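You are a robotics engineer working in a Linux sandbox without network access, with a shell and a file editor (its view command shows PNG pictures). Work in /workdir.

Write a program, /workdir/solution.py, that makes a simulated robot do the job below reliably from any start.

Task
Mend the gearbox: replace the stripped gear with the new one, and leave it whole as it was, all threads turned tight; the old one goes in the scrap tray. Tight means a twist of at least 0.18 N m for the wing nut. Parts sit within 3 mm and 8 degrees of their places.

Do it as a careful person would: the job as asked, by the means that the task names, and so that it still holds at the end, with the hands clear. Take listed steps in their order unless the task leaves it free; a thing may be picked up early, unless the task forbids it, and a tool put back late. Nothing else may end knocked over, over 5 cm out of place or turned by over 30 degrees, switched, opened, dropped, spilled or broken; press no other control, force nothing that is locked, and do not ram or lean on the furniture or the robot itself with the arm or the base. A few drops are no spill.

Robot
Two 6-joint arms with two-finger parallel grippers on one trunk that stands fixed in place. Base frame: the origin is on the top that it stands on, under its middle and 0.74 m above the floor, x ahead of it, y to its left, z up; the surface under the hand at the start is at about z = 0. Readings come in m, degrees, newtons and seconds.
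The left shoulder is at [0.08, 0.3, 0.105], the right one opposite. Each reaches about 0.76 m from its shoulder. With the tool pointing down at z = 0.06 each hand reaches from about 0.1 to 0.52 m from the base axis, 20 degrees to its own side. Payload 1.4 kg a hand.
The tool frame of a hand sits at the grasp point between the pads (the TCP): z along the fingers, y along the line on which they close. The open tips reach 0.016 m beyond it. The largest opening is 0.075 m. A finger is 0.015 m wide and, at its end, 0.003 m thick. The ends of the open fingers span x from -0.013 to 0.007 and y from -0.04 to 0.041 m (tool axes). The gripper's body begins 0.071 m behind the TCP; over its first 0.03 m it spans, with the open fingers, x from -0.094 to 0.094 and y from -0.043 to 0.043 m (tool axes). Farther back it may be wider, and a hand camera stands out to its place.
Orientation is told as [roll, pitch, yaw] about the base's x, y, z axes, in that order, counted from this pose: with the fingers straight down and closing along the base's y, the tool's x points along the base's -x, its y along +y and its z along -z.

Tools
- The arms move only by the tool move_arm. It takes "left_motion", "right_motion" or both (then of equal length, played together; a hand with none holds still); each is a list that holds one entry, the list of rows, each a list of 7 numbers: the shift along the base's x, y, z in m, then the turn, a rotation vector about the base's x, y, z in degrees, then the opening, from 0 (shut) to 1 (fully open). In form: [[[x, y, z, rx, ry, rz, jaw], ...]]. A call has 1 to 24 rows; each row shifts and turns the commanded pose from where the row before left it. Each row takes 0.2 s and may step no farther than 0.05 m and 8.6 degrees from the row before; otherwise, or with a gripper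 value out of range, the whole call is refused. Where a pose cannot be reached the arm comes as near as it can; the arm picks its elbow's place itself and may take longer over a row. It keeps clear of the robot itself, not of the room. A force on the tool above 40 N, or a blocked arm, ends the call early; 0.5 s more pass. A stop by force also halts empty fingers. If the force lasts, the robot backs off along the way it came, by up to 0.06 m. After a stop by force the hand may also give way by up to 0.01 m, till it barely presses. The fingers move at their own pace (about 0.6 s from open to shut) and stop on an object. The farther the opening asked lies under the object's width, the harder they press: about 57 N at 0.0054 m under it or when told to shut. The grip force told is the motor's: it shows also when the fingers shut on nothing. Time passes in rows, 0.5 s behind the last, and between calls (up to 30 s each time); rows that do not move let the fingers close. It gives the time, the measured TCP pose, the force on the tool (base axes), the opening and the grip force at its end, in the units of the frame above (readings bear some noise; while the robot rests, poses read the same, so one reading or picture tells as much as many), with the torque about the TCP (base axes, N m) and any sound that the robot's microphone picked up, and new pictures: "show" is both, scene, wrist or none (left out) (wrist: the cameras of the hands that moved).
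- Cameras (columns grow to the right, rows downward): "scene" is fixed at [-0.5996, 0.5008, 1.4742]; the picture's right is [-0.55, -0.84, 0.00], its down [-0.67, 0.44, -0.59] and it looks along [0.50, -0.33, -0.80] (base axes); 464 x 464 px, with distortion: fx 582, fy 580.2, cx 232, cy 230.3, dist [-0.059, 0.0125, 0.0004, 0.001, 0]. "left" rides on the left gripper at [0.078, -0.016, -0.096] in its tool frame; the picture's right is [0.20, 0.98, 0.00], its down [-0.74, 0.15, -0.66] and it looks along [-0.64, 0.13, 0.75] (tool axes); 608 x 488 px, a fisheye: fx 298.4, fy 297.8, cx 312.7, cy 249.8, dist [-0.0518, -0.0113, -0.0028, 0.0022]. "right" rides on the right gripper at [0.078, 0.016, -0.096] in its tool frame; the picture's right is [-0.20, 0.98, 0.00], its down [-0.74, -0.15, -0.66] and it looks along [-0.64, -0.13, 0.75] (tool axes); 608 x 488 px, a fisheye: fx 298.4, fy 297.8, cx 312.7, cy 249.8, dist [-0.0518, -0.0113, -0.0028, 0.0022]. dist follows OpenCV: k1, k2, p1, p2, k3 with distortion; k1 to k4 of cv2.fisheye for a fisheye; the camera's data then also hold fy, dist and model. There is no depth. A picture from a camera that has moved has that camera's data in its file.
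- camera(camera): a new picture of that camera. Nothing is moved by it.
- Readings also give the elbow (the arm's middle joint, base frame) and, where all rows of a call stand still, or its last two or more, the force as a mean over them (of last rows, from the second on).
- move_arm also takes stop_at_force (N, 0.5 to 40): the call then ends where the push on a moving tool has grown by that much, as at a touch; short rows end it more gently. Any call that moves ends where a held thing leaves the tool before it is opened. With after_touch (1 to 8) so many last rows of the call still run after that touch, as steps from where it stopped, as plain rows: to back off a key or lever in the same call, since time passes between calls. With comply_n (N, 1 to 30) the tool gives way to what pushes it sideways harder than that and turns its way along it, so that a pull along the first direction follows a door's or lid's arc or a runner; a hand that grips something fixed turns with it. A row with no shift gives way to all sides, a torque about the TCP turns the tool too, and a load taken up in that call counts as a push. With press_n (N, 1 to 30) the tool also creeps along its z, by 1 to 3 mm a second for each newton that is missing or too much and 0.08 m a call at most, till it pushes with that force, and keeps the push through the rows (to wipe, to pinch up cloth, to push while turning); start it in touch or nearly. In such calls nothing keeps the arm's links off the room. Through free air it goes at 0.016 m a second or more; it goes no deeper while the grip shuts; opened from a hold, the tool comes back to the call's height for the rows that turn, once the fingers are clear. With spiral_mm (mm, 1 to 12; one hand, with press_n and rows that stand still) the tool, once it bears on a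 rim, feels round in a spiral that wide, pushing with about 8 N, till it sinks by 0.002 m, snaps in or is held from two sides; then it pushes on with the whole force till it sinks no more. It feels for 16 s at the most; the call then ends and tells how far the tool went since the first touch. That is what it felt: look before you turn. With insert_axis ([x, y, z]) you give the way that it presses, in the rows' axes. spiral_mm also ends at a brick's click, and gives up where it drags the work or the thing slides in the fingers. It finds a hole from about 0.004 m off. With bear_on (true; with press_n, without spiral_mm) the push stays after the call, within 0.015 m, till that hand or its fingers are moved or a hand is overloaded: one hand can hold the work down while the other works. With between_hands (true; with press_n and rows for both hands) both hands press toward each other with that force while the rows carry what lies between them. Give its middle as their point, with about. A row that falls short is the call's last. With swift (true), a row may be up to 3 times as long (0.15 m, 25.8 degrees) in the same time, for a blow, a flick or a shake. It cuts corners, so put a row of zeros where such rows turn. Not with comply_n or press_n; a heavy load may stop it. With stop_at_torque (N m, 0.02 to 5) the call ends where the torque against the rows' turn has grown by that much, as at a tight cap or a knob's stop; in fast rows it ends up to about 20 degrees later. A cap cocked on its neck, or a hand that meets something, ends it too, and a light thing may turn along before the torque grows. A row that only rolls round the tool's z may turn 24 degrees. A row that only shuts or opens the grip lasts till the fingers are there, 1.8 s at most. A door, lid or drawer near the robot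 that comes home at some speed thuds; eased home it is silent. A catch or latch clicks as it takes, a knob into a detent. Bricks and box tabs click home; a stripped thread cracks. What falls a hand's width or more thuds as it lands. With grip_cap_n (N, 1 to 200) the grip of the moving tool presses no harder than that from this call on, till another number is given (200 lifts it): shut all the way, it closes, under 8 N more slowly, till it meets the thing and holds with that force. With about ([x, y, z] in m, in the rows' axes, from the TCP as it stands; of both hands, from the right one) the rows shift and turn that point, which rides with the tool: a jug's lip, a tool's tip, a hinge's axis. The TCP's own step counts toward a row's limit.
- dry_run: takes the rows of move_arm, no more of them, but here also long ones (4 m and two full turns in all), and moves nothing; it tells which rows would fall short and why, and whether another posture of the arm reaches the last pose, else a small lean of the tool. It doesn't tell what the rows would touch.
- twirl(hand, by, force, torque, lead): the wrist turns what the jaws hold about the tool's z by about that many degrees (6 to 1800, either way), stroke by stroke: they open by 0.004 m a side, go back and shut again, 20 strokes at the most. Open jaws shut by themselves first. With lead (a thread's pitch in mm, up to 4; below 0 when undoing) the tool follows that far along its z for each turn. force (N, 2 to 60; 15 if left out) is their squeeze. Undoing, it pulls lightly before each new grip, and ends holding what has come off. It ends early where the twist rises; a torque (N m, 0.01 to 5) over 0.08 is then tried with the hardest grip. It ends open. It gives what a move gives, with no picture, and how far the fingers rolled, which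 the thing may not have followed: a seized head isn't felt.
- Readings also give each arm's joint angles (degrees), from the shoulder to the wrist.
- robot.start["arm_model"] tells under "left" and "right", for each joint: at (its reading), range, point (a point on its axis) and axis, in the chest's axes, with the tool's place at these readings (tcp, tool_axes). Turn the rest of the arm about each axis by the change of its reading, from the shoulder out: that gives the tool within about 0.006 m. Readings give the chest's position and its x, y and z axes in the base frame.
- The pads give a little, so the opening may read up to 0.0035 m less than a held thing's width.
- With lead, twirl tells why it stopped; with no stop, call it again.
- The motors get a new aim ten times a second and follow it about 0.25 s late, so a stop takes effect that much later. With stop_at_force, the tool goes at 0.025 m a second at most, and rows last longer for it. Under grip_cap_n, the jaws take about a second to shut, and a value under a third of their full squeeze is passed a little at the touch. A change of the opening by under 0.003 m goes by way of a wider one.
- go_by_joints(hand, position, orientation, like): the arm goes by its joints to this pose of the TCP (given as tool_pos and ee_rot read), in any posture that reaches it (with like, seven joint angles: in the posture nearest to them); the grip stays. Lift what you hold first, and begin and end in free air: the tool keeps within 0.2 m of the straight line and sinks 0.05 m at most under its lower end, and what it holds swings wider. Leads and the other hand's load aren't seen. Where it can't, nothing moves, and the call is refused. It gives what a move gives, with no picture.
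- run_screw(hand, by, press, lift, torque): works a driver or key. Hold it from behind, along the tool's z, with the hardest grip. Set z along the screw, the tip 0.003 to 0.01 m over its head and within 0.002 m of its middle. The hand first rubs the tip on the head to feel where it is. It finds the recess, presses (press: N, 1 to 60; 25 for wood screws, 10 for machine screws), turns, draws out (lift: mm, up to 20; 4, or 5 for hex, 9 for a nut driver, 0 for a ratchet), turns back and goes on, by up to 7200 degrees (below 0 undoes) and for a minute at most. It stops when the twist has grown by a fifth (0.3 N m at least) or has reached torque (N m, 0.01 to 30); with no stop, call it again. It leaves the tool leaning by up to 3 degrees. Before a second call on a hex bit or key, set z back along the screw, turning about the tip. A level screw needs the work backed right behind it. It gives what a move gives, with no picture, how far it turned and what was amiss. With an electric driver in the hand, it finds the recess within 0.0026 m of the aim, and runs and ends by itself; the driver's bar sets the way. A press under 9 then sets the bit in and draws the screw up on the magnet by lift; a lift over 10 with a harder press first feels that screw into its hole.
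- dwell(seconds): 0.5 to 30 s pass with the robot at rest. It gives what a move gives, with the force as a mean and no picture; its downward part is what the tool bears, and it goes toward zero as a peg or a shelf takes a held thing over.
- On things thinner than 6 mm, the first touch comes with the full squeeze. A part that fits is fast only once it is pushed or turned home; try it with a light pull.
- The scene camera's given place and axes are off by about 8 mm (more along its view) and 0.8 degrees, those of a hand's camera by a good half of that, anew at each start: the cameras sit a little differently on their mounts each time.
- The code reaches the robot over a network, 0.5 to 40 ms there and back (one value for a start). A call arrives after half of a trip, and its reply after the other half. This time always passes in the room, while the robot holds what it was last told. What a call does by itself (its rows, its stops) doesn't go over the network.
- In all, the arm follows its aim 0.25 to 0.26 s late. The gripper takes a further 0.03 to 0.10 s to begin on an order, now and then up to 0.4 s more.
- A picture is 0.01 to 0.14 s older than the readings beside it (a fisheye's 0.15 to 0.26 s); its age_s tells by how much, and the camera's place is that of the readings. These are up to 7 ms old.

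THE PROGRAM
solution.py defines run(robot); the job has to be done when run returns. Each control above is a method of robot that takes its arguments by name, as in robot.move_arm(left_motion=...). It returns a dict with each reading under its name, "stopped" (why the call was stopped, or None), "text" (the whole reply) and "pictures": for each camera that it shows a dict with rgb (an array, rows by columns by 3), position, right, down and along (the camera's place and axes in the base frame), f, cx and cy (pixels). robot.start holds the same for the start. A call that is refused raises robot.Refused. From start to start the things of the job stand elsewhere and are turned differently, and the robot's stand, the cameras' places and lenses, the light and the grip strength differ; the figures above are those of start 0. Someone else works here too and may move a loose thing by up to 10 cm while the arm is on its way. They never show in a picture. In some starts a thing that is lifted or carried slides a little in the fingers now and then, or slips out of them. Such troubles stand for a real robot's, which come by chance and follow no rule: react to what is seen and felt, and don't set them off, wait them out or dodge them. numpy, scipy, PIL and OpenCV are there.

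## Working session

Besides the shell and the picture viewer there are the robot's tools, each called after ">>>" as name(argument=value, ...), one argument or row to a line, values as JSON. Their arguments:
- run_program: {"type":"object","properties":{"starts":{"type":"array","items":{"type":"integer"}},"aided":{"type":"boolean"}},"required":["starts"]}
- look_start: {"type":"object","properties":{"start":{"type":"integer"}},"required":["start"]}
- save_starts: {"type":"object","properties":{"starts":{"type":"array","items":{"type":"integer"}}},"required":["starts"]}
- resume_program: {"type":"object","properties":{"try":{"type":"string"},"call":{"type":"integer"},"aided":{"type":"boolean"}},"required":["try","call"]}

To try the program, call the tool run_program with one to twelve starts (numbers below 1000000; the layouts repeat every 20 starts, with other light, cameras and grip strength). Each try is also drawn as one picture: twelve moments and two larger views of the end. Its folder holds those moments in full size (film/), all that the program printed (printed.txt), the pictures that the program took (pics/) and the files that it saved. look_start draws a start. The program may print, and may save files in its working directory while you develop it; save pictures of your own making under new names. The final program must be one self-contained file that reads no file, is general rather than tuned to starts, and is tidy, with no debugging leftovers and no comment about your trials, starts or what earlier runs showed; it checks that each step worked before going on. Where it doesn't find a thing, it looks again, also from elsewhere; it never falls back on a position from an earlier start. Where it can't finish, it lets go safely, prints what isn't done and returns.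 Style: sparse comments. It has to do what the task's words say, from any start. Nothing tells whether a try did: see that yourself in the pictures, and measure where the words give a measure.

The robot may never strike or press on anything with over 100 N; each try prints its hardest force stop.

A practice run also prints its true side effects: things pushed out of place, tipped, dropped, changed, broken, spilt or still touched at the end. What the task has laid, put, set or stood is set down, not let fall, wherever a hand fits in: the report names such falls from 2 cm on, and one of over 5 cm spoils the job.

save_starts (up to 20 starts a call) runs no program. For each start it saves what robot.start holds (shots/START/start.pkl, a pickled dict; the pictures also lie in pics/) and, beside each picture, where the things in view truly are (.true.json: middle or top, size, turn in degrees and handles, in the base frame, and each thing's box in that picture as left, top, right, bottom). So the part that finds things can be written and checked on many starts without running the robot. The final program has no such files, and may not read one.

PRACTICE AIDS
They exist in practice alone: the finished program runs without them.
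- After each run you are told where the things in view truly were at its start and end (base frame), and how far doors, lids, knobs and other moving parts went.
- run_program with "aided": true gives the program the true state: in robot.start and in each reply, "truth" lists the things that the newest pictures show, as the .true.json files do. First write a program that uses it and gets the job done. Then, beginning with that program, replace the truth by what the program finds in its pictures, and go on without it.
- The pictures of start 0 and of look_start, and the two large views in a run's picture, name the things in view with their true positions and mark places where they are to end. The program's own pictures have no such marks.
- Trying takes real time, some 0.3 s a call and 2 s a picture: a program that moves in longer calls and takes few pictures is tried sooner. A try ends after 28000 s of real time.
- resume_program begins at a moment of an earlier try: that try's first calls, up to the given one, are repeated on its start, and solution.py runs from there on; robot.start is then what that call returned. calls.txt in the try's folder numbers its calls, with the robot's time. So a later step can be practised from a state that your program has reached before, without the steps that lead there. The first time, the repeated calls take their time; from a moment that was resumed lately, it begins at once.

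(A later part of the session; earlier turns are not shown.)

```bash
cd /workdir; ls; ls src dev exp runs; wc -l src/*.py dev/*.py; cat src/a_geo.py src/e_arm.py
```

```text
dev
exp
lay.py
pics
runs
shots
solution.py
src
start0
dev:
ba.py
ba1.pkl
ba2.pkl
build.py
cam.py
dl.py
fing.pkl
fing.py
fit.py
gb.py
hooks.py
kin.py
ld.py
lib0.py
lib1.py
mont.py

exp:
e1.py
e2.py
e3.py
e4.py
e5.py
e6.py
e7.py
lib2.py

runs:
002_start1
003_start16
004_start16
004_start2
004_start4
004_start7
005_start13
005_start16
005_start19
005_start2
005_start5
005_start8
006_start2
007_start2
008_start2
009_start2
010_start0
010_start1
010_start3
010_start4
011_start2
012_start2

src:
a_geo.py
b_see.py
c_shapes.py
d_find.py
e_arm.py
  136 src/a_geo.py
  196 src/b_see.py
   78 src/c_shapes.py
   55 src/d_find.py
  209 src/e_arm.py
   17 dev/ba.py
   19 dev/build.py
   33 dev/cam.py
   18 dev/dl.py
   16 dev/fing.py
  107 dev/fit.py
   50 dev/gb.py
   53 dev/hooks.py
   34 dev/kin.py
   61 dev/ld.py
   22 dev/lib0.py
   40 dev/lib1.py
   17 dev/mont.py
 1161 total
"""Mend the gearbox: strip it, scrap the old gear, fit the new one and build it up again.

World frame: origin on the table under the gearbox shaft, z up, the wing nuts along y, the motor toward -y.
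Poses are 4x4 matrices; lengths are in metres and angles in radians unless a name says otherwise.
"""
import cv2
import numpy as np
from scipy.ndimage import gaussian_filter1d, uniform_filter1d
from scipy.spatial import ConvexHull
from scipy.spatial.transform import Rotation

DEG = np.pi / 180
UP = np.array([0., 0., 1.])
DOWN = np.diag([-1., 1., -1.])


# ---------------------------------------------------------------- geometry

def rot(v):
    return cv2.Rodrigues(np.asarray(v, float))[0]


def rotvec(R):
    return Rotation.from_matrix(R).as_rotvec()


def frame(R=None, p=None):
    T = np.eye(4)
    if R is not None:
        T[:3, :3] = R
    if p is not None:
        T[:3, 3] = p
    return T


def place(x=0., y=0., z=0., yaw=0.):
    return frame(rot([0, 0, yaw]), [x, y, z])


def inv(T):
    return frame(T[:3, :3].T, -T[:3, :3].T @ T[:3, 3])


def apply(T, X):
    return np.asarray(X, float) @ T[:3, :3].T + T[:3, 3]


def exp(x):
    return frame(rot(x[3:]), x[:3])


def log(T):
    return np.r_[T[:3, 3], rotvec(T[:3, :3])]


def blend(A, B, t):
    R = rot(t * rotvec(B[:3, :3] @ A[:3, :3].T)) @ A[:3, :3]
    return frame(R, A[:3, 3] + t * (B[:3, 3] - A[:3, 3]))


def raised(T, dz):
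    return place(z=dz) @ T


def yaw_of(T):
    return np.arctan2(T[1, 0] - T[0, 1], T[0, 0] + T[1, 1])


def lean_of(T):
    return np.arccos(np.clip(T[2, 2], -1, 1))


def wrap(a, period=2 * np.pi):
    return (a + period / 2) % period - period / 2


def norm(v):
    return float(np.linalg.norm(v))


def skew(v):
    return np.array([[0, -v[2], v[1]], [v[2], 0, -v[0]], [-v[1], v[0], 0]])


def adjoint(T):
    """Maps a small motion given in frame T to the frame that T is given in."""
    R = T[:3, :3]
    return np.block([[R, skew(T[:3, 3]) @ R], [np.zeros((3, 3)), R]])


def spread(shift, turn_deg):
    """Covariance of a pose."""
    return np.diag(np.r_[np.ones(3) * shift, np.ones(3) * turn_deg * DEG] ** 2)


class Chain:
    """The kinematics of an arm as its motors read it."""
    JOINTS = [0, 1, 3, 4, 5, 6]

    def __init__(self, start, side):
        m = start['arm_model'][side]
        chest = np.array(start['chest position'])
        self.q0 = np.radians(m['at'])[self.JOINTS]
        self.limits = np.radians(m['range'])[self.JOINTS]
        self.points = np.array(m['point'])[self.JOINTS] + chest
        self.axes = np.array(m['axis'])[self.JOINTS]
        self.axes /= np.linalg.norm(self.axes, axis=1)[:, None]
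        self.tool = frame(Rotation.from_matrix(np.transpose(m['tool_axes'])).as_matrix(), m['tcp'] + chest)

    def walk(self, q):
        R, t, axes, points = np.eye(3), np.zeros(3), [], []
        for axis, point, turn in zip(self.axes, self.points, q - self.q0):
            axes.append(R @ axis)
            points.append(R @ point + t)
            R = rot(axes[-1] * turn) @ R
            t = points[-1] - R @ point
        T = frame(R, t) @ self.tool
        return T, np.vstack([np.cross(axes, T[:3, 3] - points).T, np.transpose(axes)])

    def pose(self, q):
        return self.walk(q)[0]

    def solve(self, T, q):
        for _ in range(25):
            S, J = self.walk(q)
            e = np.r_[T[:3, 3] - S[:3, 3], cv2.Rodrigues(T[:3, :3] @ S[:3, :3].T)[0].ravel()]
            if np.abs(e).max() < 2e-5:
                return q
            d = np.linalg.solve(J.T @ J + 1e-6 * np.eye(6), J.T @ e)
            q = q + d * min(1, .4 / np.abs(d).max())
        return None

    def room(self, q):
        return min((q - self.limits[:, 0]).min(), (self.limits[:, 1] - q).min())


# ---------------------------------------------------------------- the arms

class Trouble(Exception):
    pass


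class Arm:
    """Moves a hand in the world frame, learning from its camera how far the readings are off.

    The filter's state: the base's pose, each joint's offset, gain and flex, the camera's mount,
    and a local error that fades as the arm moves on.
    """
    FLEX = np.array([-.36, -.07, -.06, -.13, -.15, -.41])
    FRICTION = np.array([.35, .8, .95, .85, .4, .65]) * DEG
    SLOWNESS = np.array([0, 0, 0, .45, .45, .45])
    LOCAL = spread(.0005, .14)

    def __init__(self, robot, side, gearbox):
        self.robot, self.side, self.chain = robot, side, Chain(robot.start, side)
        self.world = inv(gearbox)
        self.base = apply(self.world, self.chain.points[0] * [1, 1, 0])
        self.mount = mount(side)
        self.x = np.zeros(36)
        self.P = np.diag(np.r_[.02, .02, .005, np.array([.6, 1.2, 2.5, 1, 1, 1, 3.5, 1.5, 1.5]) * DEG,
                               [.006] * 3, [.012] * 3, np.abs(self.FLEX) * .4, [.0015] * 3, [.25 * DEG] * 3, [0] * 6] ** 2)
        self.P[30:, 30:] = self.LOCAL
        self.push = {1: self.FRICTION.copy(), -1: -self.FRICTION}
        self.jaw, self.aim = 1., None
        self.read(robot.start)
        self.q_start, self.q_seen = self.q, self.q

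    def read(self, reply):
        s = self.side
        self.reply, self.width = reply, reply[s + '_width']
        R = Rotation.from_euler('xyz', reply[s + '_ee_rot'], degrees=True).as_matrix() @ DOWN
        self.reading = frame(R, reply[s + '_tool_pos'])
        q = np.radians(reply[s + '_joint angles'])[Chain.JOINTS]
        fine = self.chain.solve(self.reading, q)
        self.q = q if fine is None else fine
        if self.aim is None:
            self.aim, self.q_aim = self.reading, self.q
        self.lag = np.clip(self.q_aim - self.q, -3 * self.FRICTION, 3 * self.FRICTION)

    def fade(self, q):
        return np.exp(-np.abs(q - self.q_seen).max() / (25 * DEG))

    def camera_at(self, q, lag, x):
        true_q = q + x[6:12] + x[12:18] * (q - self.q_start) + (self.FLEX + x[18:24]) * lag
        return exp(x[:6]) @ self.world @ self.chain.pose(true_q) @ exp(x[30:] * self.fade(q)) @ self.mount @ exp(x[24:30])

    def tool_at(self, q, lag):
        return self.camera_at(q, lag, self.x) @ inv(self.mount)

    @property
    def tool(self):
        return self.tool_at(self.q, self.lag)

    def joints_for(self, T, q, lag=0.):
        for _ in range(3):
            q = self.chain.solve(self.chain.pose(q) @ inv(self.tool_at(q, lag)) @ T, q)
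            if q is None:
                return None
        return q

    def room(self, T):
        """How far the joints stay from their limits at this pose; below zero where it is out of reach."""
        q = self.q_start + [self.bearing(T[:3, 3]) + yaw_of(inv(self.world)), 0, 0, 0, 0, 0]
        q = self.joints_for(T, q)
        return -1. if q is None else self.chain.room(q) - 2.5 * DEG

    def bearing(self, p):
        return np.arctan2(p[1] - self.base[1], p[0] - self.base[0])

    def facing(self, p, tilt=0., spin=0.):
        """The pose at p with the fingers tilted away from the arm's base."""
        return frame(rot([0, 0, self.bearing(p) + spin]) @ rot([0, -tilt, 0]) @ DOWN, p)

    # seeing

    def snap(self):
        view = View(self.robot.camera(camera=self.side)['pictures'][self.side])
        for body in Fingers(self.width).bodies():
            view.block(apply(inv(self.mount), body))
        view.T = self.camera_at(self.q, self.lag, self.x)
        dev_view(self, view)  # dev
        return view

    def measure_mount(self, picture):
        nominal = mount(self.side)
        cov = adjoint(nominal) @ spread([.004, .004, .007], .5) @ adjoint(nominal).T
        fits = [Fit(View(picture), Fingers(self.width), inv(nominal), cov, sigmas=(8, 4, 2, 1.2, 1.2),
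                    start=frame(p=[0, 0, dz]) @ inv(nominal)) for dz in (0, -.008, .008)]
        best = max(fits, key=lambda f: f.score)
        self.mount = inv(best.C)
        return best.score

    def locate(self, view, shape, others=(), search=False):
        """Corrects the view's pose, and the arm's model, by the gearbox in the picture."""
        fade = self.fade(self.q)
        self.x[30:] *= fade
        self.P[30:] *= fade
        self.P[:, 30:] *= fade
        self.P[30:, 30:] += self.LOCAL * (1.02 - fade ** 2)
        self.q_seen = self.q
        C0 = inv(self.camera_at(self.q, self.lag, self.x))
        H = np.transpose([log(inv(C0) @ inv(self.camera_at(self.q, self.lag, self.x + d))) for d in np.eye(36) * 1e-4]) / 1e-4
        cov = H @ self.P @ H.T
        if search:
            turns = np.tile(np.eye(4), (31 * 31 * 5, 1, 1))
            turns[:, :3, :3] = Rotation.from_rotvec(grid(span(15, 1), span(15, 1), span(5, 2.5)), degrees=True).as_matrix()
            C, _ = match_gearbox(view, yellowness(view), turns @ C0)
            fits = [Fit(view, shape, C0, cov, others, (10, 7, 4, 2, 1.5, 1.2), frame(p=[0, 0, dz]) @ C) for dz in (0, -.012, .012)]
        else:
            fits = [Fit(view, shape, C0, cov, others, s) for s in ((3, 2, 1.2), (8, 5, 3, 2, 1.2))]
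        fit = max(fits, key=lambda f: f.score)
        dev_fit('box', view, fit, inv(C0) @ fit.C)  # dev
        if fit.score < .4 or fit.count < 40:
            return False
        info = fit.info @ np.linalg.inv(np.eye(6) + spread(.0001, .04) @ fit.info)
        seen = log(inv(C0) @ fit.C)
        gain = self.P @ H.T @ np.linalg.inv(cov)
        self.x += gain @ seen
        self.P -= gain @ (cov - np.linalg.inv(np.linalg.inv(cov) + info)) @ gain.T
        self.P = (self.P + self.P.T) / 2
        for _ in range(2):
            self.x += gain @ (seen - log(inv(C0) @ inv(self.camera_at(self.q, self.lag, self.x))))
        view.T = inv(fit.C)
        return True

    # moving

    def send(self, aims, hold=0, opening=None, **options):
        """Runs through these joint aims, one row each, after setting the fingers. False if stopped short."""
        rows, last = [], self.aim
        if opening is not None:
            self.jaw = float(np.clip(opening / .075, 0, 1))
            rows.append([0.] * 6 + [self.jaw])
        for q in aims:
            T = self.chain.pose(q)
            shift, turn = T[:3, 3] - last[:3, 3], np.degrees(rotvec(T[:3, :3] @ last[:3, :3].T))
            n = int(max(norm(shift) / .049, norm(turn) / 8.5) / (3 if options.get('swift') else 1)) + 1
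            rows += [[*(shift / n).tolist(), *(turn / n).tolist(), self.jaw]] * n
            last, self.q_aim = T, q
        self.aim = last
        rows += [[0.] * 6 + [self.jaw]] * hold
        for i in range(0, len(rows), 24):
            reply = self.robot.move_arm(**{self.side + '_motion': [rows[i:i + 24]]}, **options)
            short = bool(reply['stopped']) or any('out of reach' in key for key in reply)
            if short:
                self.aim = None
            self.read(reply)
            if short:
                dev_note('SHORT', brief(reply, self.side))  # dev
                return False
        return True

    def lead(self, turn, least):
        """How far ahead of each joint its aim has to be to overcome the friction."""
        middle = (self.push[1] + self.push[-1]) / 2
        return np.where(turn > least, self.push[1], np.where(turn < -least, self.push[-1], middle))

    def move(self, *poses, step=.03, hold=1, free=True, **options):
        """Moves straight from pose to pose. free: nothing touches, so what is missing at the end is friction."""
        last, path = self.tool, [self.q]
        for T in poses:
            d = log(inv(last) @ T)
            n = int(max(norm(d[:3]) / step, norm(d[3:]) / (step * 220 * DEG))) + 1
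            for t in np.arange(1, n + 1) / n:
                path.append(self.joints_for(blend(last, T, t), path[-1]))
                if path[-1] is None or self.chain.room(path[-1]) < .3 * DEG:
                    raise Trouble(f'the {self.side} hand cannot reach {np.round(T[:3, 3], 3)}')
            last = T
        path = np.array(path)
        path[0] += self.FLEX * self.lag
        turns = [path[min(i + 2, len(path) - 1)] - path[max(0, min(i, len(path) - 4))] for i in range(len(path) - 1)]
        leads = np.array([self.lead(turn, .06 * DEG) for turn in turns])
        goals = path[1:] - (self.FLEX + self.x[18:24]) * leads
        limits = self.chain.limits + [.2 * DEG, -.2 * DEG]
        ahead = np.vstack([(path[2:] - path[:-2]) / 2 * self.SLOWNESS, np.zeros(6)])
        done = self.send(np.clip(goals + leads + ahead, *limits.T), hold, **options)
        missing = goals[-1] - self.q
        dev_note('move', len(goals), np.degrees(turns[-1]), np.degrees(leads[-1]), np.degrees(missing), self.error(poses[-1]))  # dev
        if done and free:
            for s in (1, -1):
                change = np.where(s * turns[-1] > .06 * DEG, np.clip(.6 * missing, -.3 * DEG, .3 * DEG), 0)
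                self.push[s] = self.push[s] + change
                self.push[-s] = self.push[-s] + .3 * change
        return done

    def error(self, T):
        here = self.tool
        return np.r_[T[:3, 3] - here[:3, 3], rotvec(T[:3, :3] @ here[:3, :3].T)]

    def settle(self, T, within=.0005, tries=6):
        for _ in range(tries):
            e = self.error(T)
            if norm(e[:3]) < within and norm(e[3:]) < within * 12:
                return True
            self.move(T, step=.01, hold=2)
        return False

    def rest(self, hold=0):
        """Takes the strain off the joints."""
        self.send([self.q + self.lead(np.zeros(6), 1)], hold)

    def grip(self, opening, **options):
        return self.send([], opening=opening, **options)
```

```bash
cd /workdir; cat src/b_see.py src/c_shapes.py src/d_find.py
```

```text
# ---------------------------------------------------------------- pictures

class View:
    """A picture with its lens; T is the camera's pose in the world once that is known."""

    def __init__(self, data):
        self.rgb = np.ascontiguousarray(data['rgb'])
        R = Rotation.from_matrix(np.array([data['right'], data['down'], data['along']], float).T).as_matrix()
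        self.T = frame(R, data['position'])
        self.f = np.array([data['f'], data.get('fy', data['f'])])
        self.c = np.array([data['cx'], data['cy']], float)
        self.k = np.r_[data.get('dist', []), np.zeros(5)]
        self.fisheye = data.get('model') == 'fisheye'
        h, w = self.rgb.shape[:2]
        self.blind = np.ones((h, w), np.uint8)
        self.blind[4:-4, 4:-4] = 0
        if self.fisheye:
            v, u = np.mgrid[:h, :w]
            self.blind[np.hypot(u - w / 2, v - h / 2) > w / 2 - 14] = 1
        self.smooth = cv2.GaussianBlur(self.rgb.astype(np.float32), (0, 0), .6)
        self.tones = self.smooth @ np.array([[1 / 3, .5, .7], [1 / 3, .5, -.7], [1 / 3, -1, 0]], np.float32)

    def pixels(self, X):
        """Pixels of points given in the camera's frame."""
        k = self.k
        if self.fisheye:
            r = np.hypot(X[..., 0], X[..., 1]) + 1e-12
            t = np.minimum(np.arctan2(r, X[..., 2]), 1.5)
            t2 = t * t
            m = X[..., :2] * (t * (1 + t2 * (k[0] + t2 * (k[1] + t2 * (k[2] + t2 * k[3])))) / r)[..., None]
        else:
            z = np.maximum(X[..., 2], 1e-3)
            x, y = X[..., 0] / z, X[..., 1] / z
            r2 = np.minimum(x * x + y * y, 1.5)
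            g = 1 + r2 * (k[0] + r2 * (k[1] + r2 * k[4]))
            m = np.stack([x * g + 2 * k[2] * x * y + k[3] * (r2 + 2 * x * x),
                          y * g + k[2] * (r2 + 2 * y * y) + 2 * k[3] * x * y], -1)
        return m * self.f + self.c

    def project(self, X):
        return self.pixels(apply(inv(self.T), X))

    def sample(self, image, uv):
        flat = uv.reshape(-1, 2).astype(np.float32)
        rows = np.resize(flat, (len(flat) // 1024 + 1, 1024, 2))
        out = cv2.remap(image, rows, None, cv2.INTER_LINEAR, borderMode=cv2.BORDER_REPLICATE)
        return out.reshape(-1, *image.shape[2:])[:len(flat)].reshape(*uv.shape[:-1], *image.shape[2:])

    def shows(self, uv):
        h, w = self.blind.shape
        return self.blind[np.clip(uv[..., 1], 0, h - 1).astype(int), np.clip(uv[..., 0], 0, w - 1).astype(int)] == 0

    def block(self, X, grow=3):
        """Blinds the picture behind the convex body with these corners, given in the camera's frame."""
        t = np.linspace(0, .5, 5)[:, None, None, None]
        hull = cv2.convexHull(self.pixels(X[:, None] * t + X[None] * (1 - t)).reshape(-1, 2).round().astype(np.int32))
        cv2.fillConvexPoly(self.blind, hull, 1)
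        cv2.polylines(self.blind, [hull], True, 1, 2 * grow)


def segment(a, b, step=.001, sense=None):
    a, b = np.array(a, float), np.array(b, float)
    n = max(6, int(norm(b - a) / step))
    return a + (b - a) * (np.arange(n)[:, None] + .5) / n, np.tile((b - a) / norm(b - a), (n, 1)), sense


def outline(corners, step=.001, sense=None):
    return [segment(a, b, step, sense) for a, b in zip(corners, np.roll(corners, -1, 0))]


def circle(r, z, at=(0, 0), step=.0008, sense=None):
    a = np.linspace(0, 2 * np.pi, max(16, int(2 * np.pi * r / step)), endpoint=False)
    return np.c_[at[0] + r * np.cos(a), at[1] + r * np.sin(a), z + 0 * a], np.c_[-np.sin(a), np.cos(a), 0 * a], sense


def moved(curves, T):
    return [(apply(T, X), D @ T[:3, :3].T, sense) for X, D, sense in curves]


class Drum:
    """A cylinder or cone about the z axis of frame T."""

    def __init__(self, r, z0, z1, T=np.eye(4), top=None):
        self.r0, self.r1, self.z0, self.z1, self.T = r, r if top is None else top, z0, z1, T

    def radius(self, z):
        return self.r0 + (self.r1 - self.r0) * (z - self.z0) / (self.z1 - self.z0)

    def hides(self, eye, X, margin):
        o = apply(inv(self.T), eye)
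        d = apply(inv(self.T), X) - o
        dz = np.where(np.abs(d[:, 2]) < 1e-9, 1e-9, d[:, 2])
        a, b = (self.z0 - margin - o[2]) / dz, (self.z1 + margin - o[2]) / dz
        lo, hi = np.maximum(np.minimum(a, b), 0), np.minimum(np.maximum(a, b), 1)
        P = o + d * np.clip(-(d[:, :2] @ o[:2]) / ((d[:, :2] ** 2).sum(1) + 1e-12), lo, hi)[:, None]
        return (lo < hi) & (np.hypot(P[:, 0], P[:, 1]) < self.radius(np.clip(P[:, 2], self.z0, self.z1)) + margin)

    def sides(self, eye, step=.001, sense=None):
        o = apply(inv(self.T), eye)
        ratio = self.radius(o[2]) / np.hypot(o[0], o[1])
        out = []
        for s in (1, -1) if abs(ratio) < .98 else ():
            a = np.arctan2(o[1], o[0]) + s * np.arccos(ratio)
            ends = [[r * np.cos(a), r * np.sin(a), z] for r, z in ((self.r0, self.z0), (self.r1, self.z1))]
            out.append(segment(*ends[::s], step, sense))
        return moved(out, self.T)


class Block:
    """The convex hull of some corners."""

    def __init__(self, corners):
        self.faces = ConvexHull(corners).equations

    def hides(self, eye, X, margin):
        normals = self.faces[:, :3]
        rate = (X - eye) @ normals.T
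        rate = np.where(np.abs(rate) < 1e-12, 1e-12, rate)
        t = (margin - normals @ eye - self.faces[:, 3]) / rate
        return np.maximum(np.where(rate < 0, t, 0).max(1), 0) < np.minimum(np.where(rate > 0, t, 1).min(1), 1)


def corners(xs, ys, zs):
    return np.array([[x, y, z] for x in xs for y in ys for z in zs], float)


class Edges:
    """The steps in the picture across the edges of a shape that stands at pose C in the camera's frame."""
    POOL = 5

    def __init__(self, view, shape, C, reach, others=()):
        curves = shape.curves(inv(C)[:3, 3])
        X, D = np.vstack([c[0] for c in curves]), np.vstack([c[1] for c in curves])
        curve = np.concatenate([np.full(len(c[0]), i) for i, c in enumerate(curves)])
        Xc = apply(C, X)
        uv = view.pixels(Xc)
        ok = view.shows(uv)
        for solids, S, margin in [(shape.solids, C, -.0003), *others]:
            local = apply(inv(S), Xc)
            for solid in solids:
                ok[ok] = ~solid.hides(inv(S)[:3, 3], local[ok], margin)
        run = np.cumsum(np.r_[True, (curve[1:] != curve[:-1]) | (ok[1:] != ok[:-1])])[ok]
        X, D, Xc, uv, curve = X[ok], D[ok], Xc[ok], uv[ok], curve[ok]
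        half = self.POOL // 2
        keep = np.arange(half, len(X) - half)
        keep = keep[run[keep - half] == run[keep + half]][::half]
        self.count = len(keep)
        if not self.count:
            return
        along = view.pixels(apply(C, X + D * 1e-4)) - uv
        normal = np.c_[along[:, 1], -along[:, 0]] / (np.linalg.norm(along, axis=1)[:, None] + 1e-12)
        ds = .5 if reach < 7 else 1.
        s = np.arange(-reach - 2, reach + 2.1, ds)
        tones = uniform_filter1d(view.sample(view.tones, uv[:, None] + s[:, None] * normal[:, None]), self.POOL, 0)[keep]
        slope = gaussian_filter1d(tones, .7 / ds, axis=1, order=1, mode='nearest') / ds
        step = np.linalg.norm(slope, axis=2)
        self.X, self.uv, self.normal, self.curve = X[keep], uv[keep], normal[keep], curve[keep]
        for i, (_, _, sense) in enumerate(curves):
            if sense is not None:
                step[self.curve == i] = np.maximum(slope[self.curve == i] @ np.float32(sense), 0)
        a, b, c = step[:, :-2], step[:, 1:-1], step[:, 2:]
        self.offset = s[1:-1] + ds * np.clip(.5 * (a - c) / np.minimum(a - 2 * b + c, -1e-9), -.5, .5)
        peak = np.where((b > a) & (b >= c) & (np.abs(s[1:-1]) <= reach), b, 0) / (tones[:, 1:-1, 0] + 25)
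        self.merit = peak ** 2 / (peak ** 2 + .02 ** 2) * np.sqrt(peak / (peak.max(1, keepdims=True) + 1e-9))
        rate = np.stack([((view.pixels(Xc[keep] + e * 1e-5) - self.uv) * self.normal).sum(1) for e in C[:3, :3].T], 1)
        self.J = np.c_[rate, np.cross(self.X, rate)] / 1e-5

    def match(self, x, sigma):
        merit = self.merit / (1 + ((self.offset - (self.J @ x)[:, None]) / sigma) ** 2) ** 2
        best = np.arange(self.count), merit.argmax(1)
        return self.offset[best], merit[best]


class Fit:
    """Pulls a shape onto the picture's edges. C0 and cov tell where it is expected in the camera's frame."""

    def __init__(self, view, shape, C0, cov, others=(), sigmas=(4, 2, 1.2, 1.2), start=None):
        prior = np.linalg.inv(cov)
        self.C, self.score, self.count, self.info = C0 if start is None else start, 0., 0, np.zeros((6, 6))
        for sigma in sigmas:
            edges = self.edges = Edges(view, shape, self.C, int(2 * sigma + 2), others)
            if edges.count < 6:
                self.score = 0.
                return
            x, x0 = np.zeros(6), log(inv(C0) @ self.C)
            for _ in range(6):
                offset, weight = edges.match(x, sigma)
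                weight = weight * .3 / max(1, sigma / 2) ** 2
                self.info = edges.J.T @ (edges.J * weight[:, None])
                x = np.linalg.solve(self.info + prior, edges.J.T @ (weight * offset) - prior @ x0)
            self.C = self.C @ exp(x)
            self.step, self.merit = x, edges.match(x, 1.2)[1]
            self.score, self.count = self.merit.mean(), edges.count
        self.cov = np.linalg.inv(self.info + prior)


# ---------------------------------------------------------------- shapes

class Fingers:
    """The fingers in the tool's frame; a point is (x, distance outward from the pad, z)."""
    TIP, HEEL = (.0068, .0002, .016), (-.0061, -.0003, .0145)
    FRONT = [(.0068, .0028, .016), (.007, .0076, -.0115), (.007, .0208, -.0431)]
    ROOT = (-.0527, .0024, -.0378)
    solids = []

    def __init__(self, width):
        self.width = width

    def points(self, side, *points):
        return np.array([[x, side * (self.width / 2 + t), z] for x, t, z in points])

    def curves(self, eye):
        out = []
        for s in (1, -1):
            line = [self.TIP, *self.FRONT]
            if s * eye[1] < self.width / 2 - .004:
                line = [self.ROOT, self.HEEL, *line]
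            P = self.points(s, *line)
            out += [segment(*(a, b)[::s], .001, (1, 0, 0)) for a, b in zip(P, P[1:])]
        return out

    def bodies(self):
        out = [corners((-.075, -.004), (-.056, .056), (-.1, -.06))]
        for s in (1, -1):
            tip, kink, knuckle = self.FRONT
            waist = [kink, (.007, 0, -.0115), (-.029, 0, -.0115), (-.029, .005, -.0115)]
            out.append(self.points(s, self.TIP, self.HEEL, tip, *waist))
            out.append(self.points(s, *waist, knuckle, self.ROOT, (.007, .004, -.043), (-.053, .02, -.04),
                                   (.005, .027, -.055), (-.015, .003, -.07), (-.015, .022, -.065)))
        return out


def mount(side):
    s, z = (1, -.0953) if side == 'left' else (-1, -.0962)
    axes = [[.2034 * s, .9791, -.0006 * s], [-.739, .1533 * s, -.656], [-.6425, .1335 * s, .7546]]
    return frame(Rotation.from_matrix(np.transpose(axes)).as_matrix(), [.0783, -.0164 * s, z])


LYING = np.array([[0, 1, 0], [0, 0, 1], [1, 0, 0.]])
PLATE = (-.0848, .1147), (-.2, .1152)
PLATE_TOP = .0106
STUDS = [(0, .073), (0, -.073)]


class Gearbox:
    def __init__(self, cover=True, cap=True):
        self.cover, self.cap = cover, cap
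        self.housing = Drum(.0602, PLATE_TOP, .056)
        self.motor = Drum(.0351, -.185, -.088, frame(LYING, (.0705, 0, .0466)))
        self.capd = Drum(.0134, .092, .124)
        self.solids = [self.housing, self.motor, Drum(.039, -.088, -.075, self.motor.T),
                       Drum(.015, -.075, .06, frame(LYING, (.068, 0, .04))),
                       Block(corners((-.013, .013), (-.087, .087), (PLATE_TOP, .064)))]
        self.solids += [Drum(.019, .06, .084, place(*at)) for at in STUDS]
        self.solids += [Drum(.061, .056, .0625), Drum(.0257, .0625, .0867)] if cover else [Drum(.02, .05, .08)]
        self.solids += [self.capd if cap else Drum(.011, .05, .12)]

    def curves(self, eye):
        (x0, x1), (y0, y1) = PLATE
        rim = np.array([(x0, y0), (x1, y0), (x1, y1), (x0, y1)])
        out = []
        for a, b in zip(rim, np.roll(rim, -1, 0)):
            z = .0066 if np.array([b[1] - a[1], a[0] - b[0]]) @ (eye[:2] - a) > 0 else PLATE_TOP
            out.append(segment([*a, z], [*b, z], .002, (0, 1.3, 0)))
        out += [circle(.0602, PLATE_TOP, step=.0019), *self.housing.sides(eye, .0015), *self.motor.sides(eye, .002),
                *moved([circle(.0351, -.185, step=.0022)], self.motor.T),
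                *outline(corners((.06, .0808), (-.1681, -.1071), [.0832])[[0, 2, 3, 1]], .0014)]
        if self.cover:
            out += [circle(.061, .0625, step=.0015), circle(.0257, .0867, step=.0012)]
        if self.cap:
            out += [circle(.0135, .124, step=.001), *self.capd.sides(eye)]
        return out


# ---------------------------------------------------------------- finding things

def grid(*axes):
    return np.stack(np.meshgrid(*axes, indexing='ij'), -1).reshape(-1, len(axes))


def span(half, step):
    return np.arange(-round(half / step), round(half / step) + 1) * step


def yellowness(view):
    """How much more yellow than the table each pixel is; blue is below zero."""
    s = cv2.GaussianBlur(view.smooth, (0, 0), 1) + 8
    tint = np.log(s[..., :2].min(2) / s[..., 2])
    uv = view.project(grid(np.arange(-.2, .2, .01), np.arange(-.5, .5, .01), [0]))
    tint -= np.percentile(view.sample(tint, uv[view.shows(uv)]), 30)
    return np.where(view.blind, 0, np.clip(tint, -.45, .45)).astype(np.float32)


def match_gearbox(view, tint, poses):
    """Picks, of poses in the camera's frame, the one that best shows the yellowish plate and the blue cap."""
    (x0, x1), (y0, y1) = PLATE
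    P = grid(np.arange(x0 - .0325, x1 + .04, .022), np.arange(y0 - .0325, y1 + .04, .022), [PLATE_TOP])
    inside = (P[:, 0] > x0) & (P[:, 0] < x1) & (P[:, 1] > y0) & (P[:, 1] < y1)
    covered = np.hypot(P[:, 0], P[:, 1]) < .07
    covered |= inside & (P[:, 0] > .03) & (P[:, 1] < .06)
    weight = np.where(inside, 1 / (inside & ~covered).sum(), -1 / (~inside).sum())[~covered]
    P = np.vstack([P[~covered], corners((-.005, .005), (-.005, .005), (.102, .116))])
    weight = np.r_[weight, np.full(8, -.04)]
    scores = np.concatenate([view.sample(tint, view.pixels(P @ C[:, :3, :3].transpose(0, 2, 1) + C[:, None, :3, 3])) @ weight
                             for C in np.array_split(poses, len(poses) // 1000 + 1)])
    return poses[scores.argmax()], scores.max()


def places(*axes):
    x, y, yaw = grid(*axes).T
    T = np.tile(np.eye(4), (len(x), 1, 1))
    T[:, 0, 0] = T[:, 1, 1] = np.cos(yaw)
    T[:, 1, 0], T[:, 0, 1], T[:, 0, 3], T[:, 1, 3] = np.sin(yaw), -np.sin(yaw), x, y
    return T


def find_gearbox(view):
    """The gearbox's pose in the base frame, from the scene camera."""
    to_camera = inv(view.T)
    view.T = place(-.3) @ view.T
    tint = yellowness(view)
    C, _ = match_gearbox(view, tint, to_camera @ places(np.arange(.12, .55, .02), span(.3, .02), span(np.pi, 12 * DEG)))
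    C, score = match_gearbox(view, tint, C @ places(span(.02, .005), span(.02, .005), span(10 * DEG, 2 * DEG)))
    fit = Fit(view, Gearbox(), C, spread([.01, .01, .001], [.05, .05, 3]), sigmas=(3, 2, 1.2))
    view.T = inv(fit.C)
    G = inv(to_camera) @ fit.C
    return place(G[0, 3], G[1, 3], 0, yaw_of(G)) if score > .15 else None
```

```bash
cd /workdir; cat dev/build.py dev/hooks.py dev/ld.py exp/lib2.py; ls exp
```

```text
# build.py main.py [markfile]  -> dev solution ;  build.py final
import sys,glob,base64,zlib,re
src=''.join(open(f).read() for f in sorted(glob.glob('/workdir/src/[a-z]_*.py')))
if sys.argv[1]=='final':
    src=''.join(l for l in src.splitlines(True) if not l.rstrip().endswith('# dev')).rstrip()+'\n'
    out=sys.argv[2] if len(sys.argv)>2 else '/workdir/solution.py'
    open(out,'w').write(src); sys.exit()
src+=open('/workdir/dev/hooks.py').read()
if len(sys.argv)>2:
    n=int(sys.argv[2][:-4].split('_')[-1]); print('call',n)
    src+=f'_N0={n}\n_STATE={base64.b64encode(zlib.compress(open(sys.argv[2],"rb").read()))!r}\n'
src+=open(sys.argv[1]).read()+'''
def run(robot):
    robot = Log(robot)
    try: main(robot)
    except Exception: dev_note(_tb.format_exc()); print(_tb.format_exc()[-600:])
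    finally: dev_save()
'''
compile(src,'s','exec'); open('/workdir/solution.py','w').write(src)
import pickle as _pk, time as _tm, base64 as _b64, zlib as _zl, traceback as _tb
np.set_printoptions(precision=4, suppress=True, linewidth=220)
_D = dict(log=[], views=[], fits=[], n=0, f=open('dev.txt', 'w'), t0=_tm.time())
class Log:
    def __init__(s, robot):
        s._r = robot; s.start = robot.start; s.Refused = robot.Refused
        _D['log'].append(('start', {}, s._strip(robot.start)))
    def _strip(s, r):
        r = dict(r); r['pictures'] = {c: {k: v for k, v in p.items() if k != 'rgb'} for c, p in r.get('pictures', {}).items()}
        return r
    def __getattr__(s, name):
        if name.startswith('__'): raise AttributeError(name)
        def f(**kw):
            r = getattr(s._r, name)(**kw); _D['log'].append((name, kw, s._strip(r))); _D['n'] += 1
            if r.get('truth'): _D['truth'] = r['truth']
            if 'time_s' in r: _D['time'] = r['time_s']
            return r
        return f
def dev_note(*a):
    print(_D['n'], *a, file=_D['f'], flush=True)
def dev_view(arm, view):
    view.id = len(_D['views'])
    _D['views'].append(dict(n=_D['n'], side=arm.side if arm else 'scene', T=view.T.copy(), mount=arm and arm.mount, width=arm and arm.width, q=arm and arm.q, lag=arm and arm.lag, truth=_D.get('truth'), fits=[], view=view))
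    dev_note('view', view.id, arm.side if arm else 'scene')
def dev_fit(name, view, fit, d=None):
    dev_note('fit', name, round(fit.score, 2), fit.count, '' if d is None else np.r_[(apply(d, [0, 0, .09]) - [0, 0, .09]) * 1000, np.degrees(log(d)[3:])].round(2))
    if hasattr(view, 'id') and fit.count and fit.edges.count:
        _D['views'][view.id]['fits'].append(dict(name=name, C=fit.C, score=fit.score, uv=view.pixels(apply(fit.C, fit.edges.X)).astype(np.float32), merit=fit.merit.astype(np.float32)))
    dev_flush(2)
def dev_flush(keep=0):
    for v in _D['views'][:len(_D['views']) - keep]:
        if 'view' in v: v['T'] = v.pop('view').T
def dev_save():
    dev_flush()
    _pk.dump(dict(log=_D['log'], views=_D['views']), open('log.pkl', 'wb'))
    dev_note('real', round(_tm.time() - _D['t0']), 'sim', _D.get('time'))
class _P(_pk.Pickler):
    def persistent_id(s, o):
        if isinstance(o, Log): return 'robot'
        if isinstance(o, type) and o.__name__ in globals() and globals()[o.__name__] is o and o.__module__ == Log.__module__: return o.__name__
def dev_mark(name, state):
    _P(open(f'mark_{name}_{_D["n"]}.pkl', 'wb')).dump(state); dev_note('MARK', name)
def dev_load(robot):
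    import io
    class U(_pk.Unpickler):
        def persistent_load(s, k): return robot if k == 'robot' else globals()[k]
    _D['n'] = _N0
    return U(io.BytesIO(_zl.decompress(_b64.b64decode(_STATE)))).load()
def tr(name): 
    return [(t['centre'],t['yaw'],t['tilt']) for t in _D.get('truth',[]) if t['name']==name]
def brief(r, side):
    other = 'right' if side == 'left' else 'left'
    return ' | '.join(l for l in r['text'].splitlines() if not l.startswith((other + '_', 'chest', side + '_elbow')))
import sys,json,glob,pickle,os,time
for _f in sorted(glob.glob('/workdir/src/[a-e]_*.py')): exec(compile(open(_f).read(),_f,'exec'))
np.set_printoptions(precision=4,suppress=True,linewidth=200)
def loadpic(f):
    d=json.load(open(f[:-4]+'.json')); d['rgb']=cv2.imread(f)[:,:,::-1].copy(); return d
def shot(s): return pickle.load(open(f'/workdir/shots/{s}/start.pkl','rb'))
def truth(s):
    out={}
    for c in ['left','right','scene']:
        for t in json.load(open(f'/workdir/shots/{s}/pics/000_{c}.true.json'))['things']: out.setdefault(t['name'],t); out[t['name']].update(t)
    return out
def draw(view,fits=(),sc=2,blind=False,flip=True,crop=None,shapes=(),gam=1):
    rgb=view.rgb if gam==1 else (255*(view.rgb/255.)**gam).astype(np.uint8)
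    im=cv2.resize(rgb[:,:,::-1],None,fx=sc,fy=sc,interpolation=cv2.INTER_CUBIC)
    if blind:
        c,_=cv2.findContours(cv2.resize(view.blind,None,fx=sc,fy=sc,interpolation=cv2.INTER_NEAREST),cv2.RETR_LIST,cv2.CHAIN_APPROX_NONE); cv2.drawContours(im,c,-1,(255,255,0),1)
    for F in fits:
        if F is None or not F.count or not F.edges.count: continue
        e=F.edges
        for u,w in zip(view.pixels(apply(F.C,e.X)),F.merit):
            p=(u+.5)*sc-.5; cv2.circle(im,tuple((p*8).astype(int)),8,(0,255,0) if w>.3 else (0,0,255),-1,cv2.LINE_AA,3)
    for X in shapes:
        for u in view.project(X):
            p=(u+.5)*sc-.5; cv2.circle(im,tuple((p*8).astype(int)),6,(255,0,255),-1,cv2.LINE_AA,3)
    if crop is not None:
        (u,v),h=crop; im=cv2.getRectSubPix(im,(int(2*h*sc),int(2*h*sc)),(float((u+.5)*sc-.5),float((v+.5)*sc-.5)))
    return np.ascontiguousarray(im[::-1,::-1]) if flip and view.fisheye else im
def sheet(ims,cols,out='/tmp/m.png',names=None):
    h=max(i.shape[0] for i in ims); w=max(i.shape[1] for i in ims); rows=(len(ims)+cols-1)//cols
    M=np.zeros((rows*h,cols*w,3),np.uint8)
    for k,i in enumerate(ims):
        i=i.copy()
        if names: cv2.putText(i,str(names[k]),(3,14),0,.5,(0,255,255),1)
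        M[k//cols*h:k//cols*h+i.shape[0],k%cols*w:k%cols*w+i.shape[1]]=i
    cv2.imwrite(out,M)
def dev_note(*a): pass
def dev_view(*a): pass
def dev_fit(*a): pass
def lastrun(k=-1): return sorted(glob.glob('/workdir/runs/*'),key=os.path.getmtime)[k]
class Run:
    def __init__(s,run):
        s.dir=run if run.startswith('/') else '/workdir/runs/'+run.replace('runs/',''); d=pickle.load(open(s.dir+'/log.pkl','rb')); s.log=d['log']; s.views=d['views']
        fs={c:sorted(glob.glob(f'{s.dir}/pics/*_{c}.png'),key=lambda f:int(os.path.basename(f).split('_')[0])) for c in ['left','right','scene']}
        for c in fs:
            vs=[v for v in s.views if v['side']==c]
            for v,f in zip(vs[::-1],fs[c][::-1]): v['file']=f
    def view(s,i):
        d=s.views[i]; v=View(loadpic(d['file'])); v.T=d['T']; v.d=d
        if d['side']!='scene':
            for b in Fingers(d['width']).bodies(): v.block(apply(inv(d['mount']),b))
        return v
    def draw(s,i,sc=1,fits=True,at=None,h=120,gam=1,shapes=()):
        v=s.view(i); im=draw(v,(),sc,flip=False,gam=gam,shapes=shapes)
        for f in v.d['fits'] if fits else []:
            for u,w in zip(f['uv'],f['merit']):
                p=(u+.5)*sc-.5; cv2.circle(im,tuple((p*8).astype(int)),7,((0,255,0) if f['name']=='box' else (255,255,0)) if w>.3 else (0,0,255),-1,cv2.LINE_AA,3)
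        if at is not None:
            u=v.project(np.array(at,float)) if len(at)==3 else at; im=cv2.getRectSubPix(im,(int(2*h*sc),int(2*h*sc)),(float((u[0]+.5)*sc-.5),float((u[1]+.5)*sc-.5)))
        return np.ascontiguousarray(im[::-1,::-1]) if v.fisheye else im
    def show(s,ids=None,cols=3,**kw):
        ids=range(len(s.views)) if ids is None else ids; sheet([s.draw(i,**kw) for i in ids],cols,names=[f"{i} n{s.views[i]['n']} "+' '.join(f"{f['name']} {f['score']:.2f}" for f in s.views[i]['fits']) for i in ids])
def least_tilt(A,p,spin=0):
    for t in np.arange(0,40,2.5)*DEG:
        if A.room(A.facing(p,t,spin))>0: return t
def at(xy,a,z): return place(*xy,z,a*DEG)@frame(DOWN,[-.0025,0,0])
def sweep(A,xy,a0,a1,z0,z1,step=23,**kw):
    n=int(abs(a1-a0)/step+.999)
    return A.move(*[at(xy,a0+(a1-a0)*t,z0+(z1-z0)*t) for t in np.arange(1,n+1)/n],step=1,swift=True,**kw)
def hyaw(A): return yaw_of(A.tool@frame(DOWN))/DEG
def undo(A,xy,a,hi,z,n=20):
    for k in range(n):
        z0=A.tool[2,3]
        sweep(A,xy,a,hi,z0,z0+.007,free=False,hold=0,opening=0); rise=A.tool[2,3]-z0
        dev_note('turned',k,A.reply['time_s'],'w',A.width,'rise',round(rise*1000,1),A.reply[A.side+'_force'],A.reply.get('heard'),A.error(at(xy,hi,z)),tr('wing nut'))
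        if rise>.0045: return True
        z+=.0005; a=hi-180
        A.send([A.q+A.lead(np.zeros(6),1)],0)
        sweep(A,xy,hi,a,z,z,hold=0,opening=.052); e=A.error(at(xy,a,z)); dev_note('back',A.reply['time_s'],e)
        if norm(e[:3])>.003: A.move(at(xy,a,z),hold=1)
def hand(p,yaw,t): return frame(rot([0,0,yaw*DEG])@rot([0,-t*DEG,0])@DOWN,p)
e1.py
e2.py
e3.py
e4.py
e5.py
e6.py
e7.py
lib2.py
```

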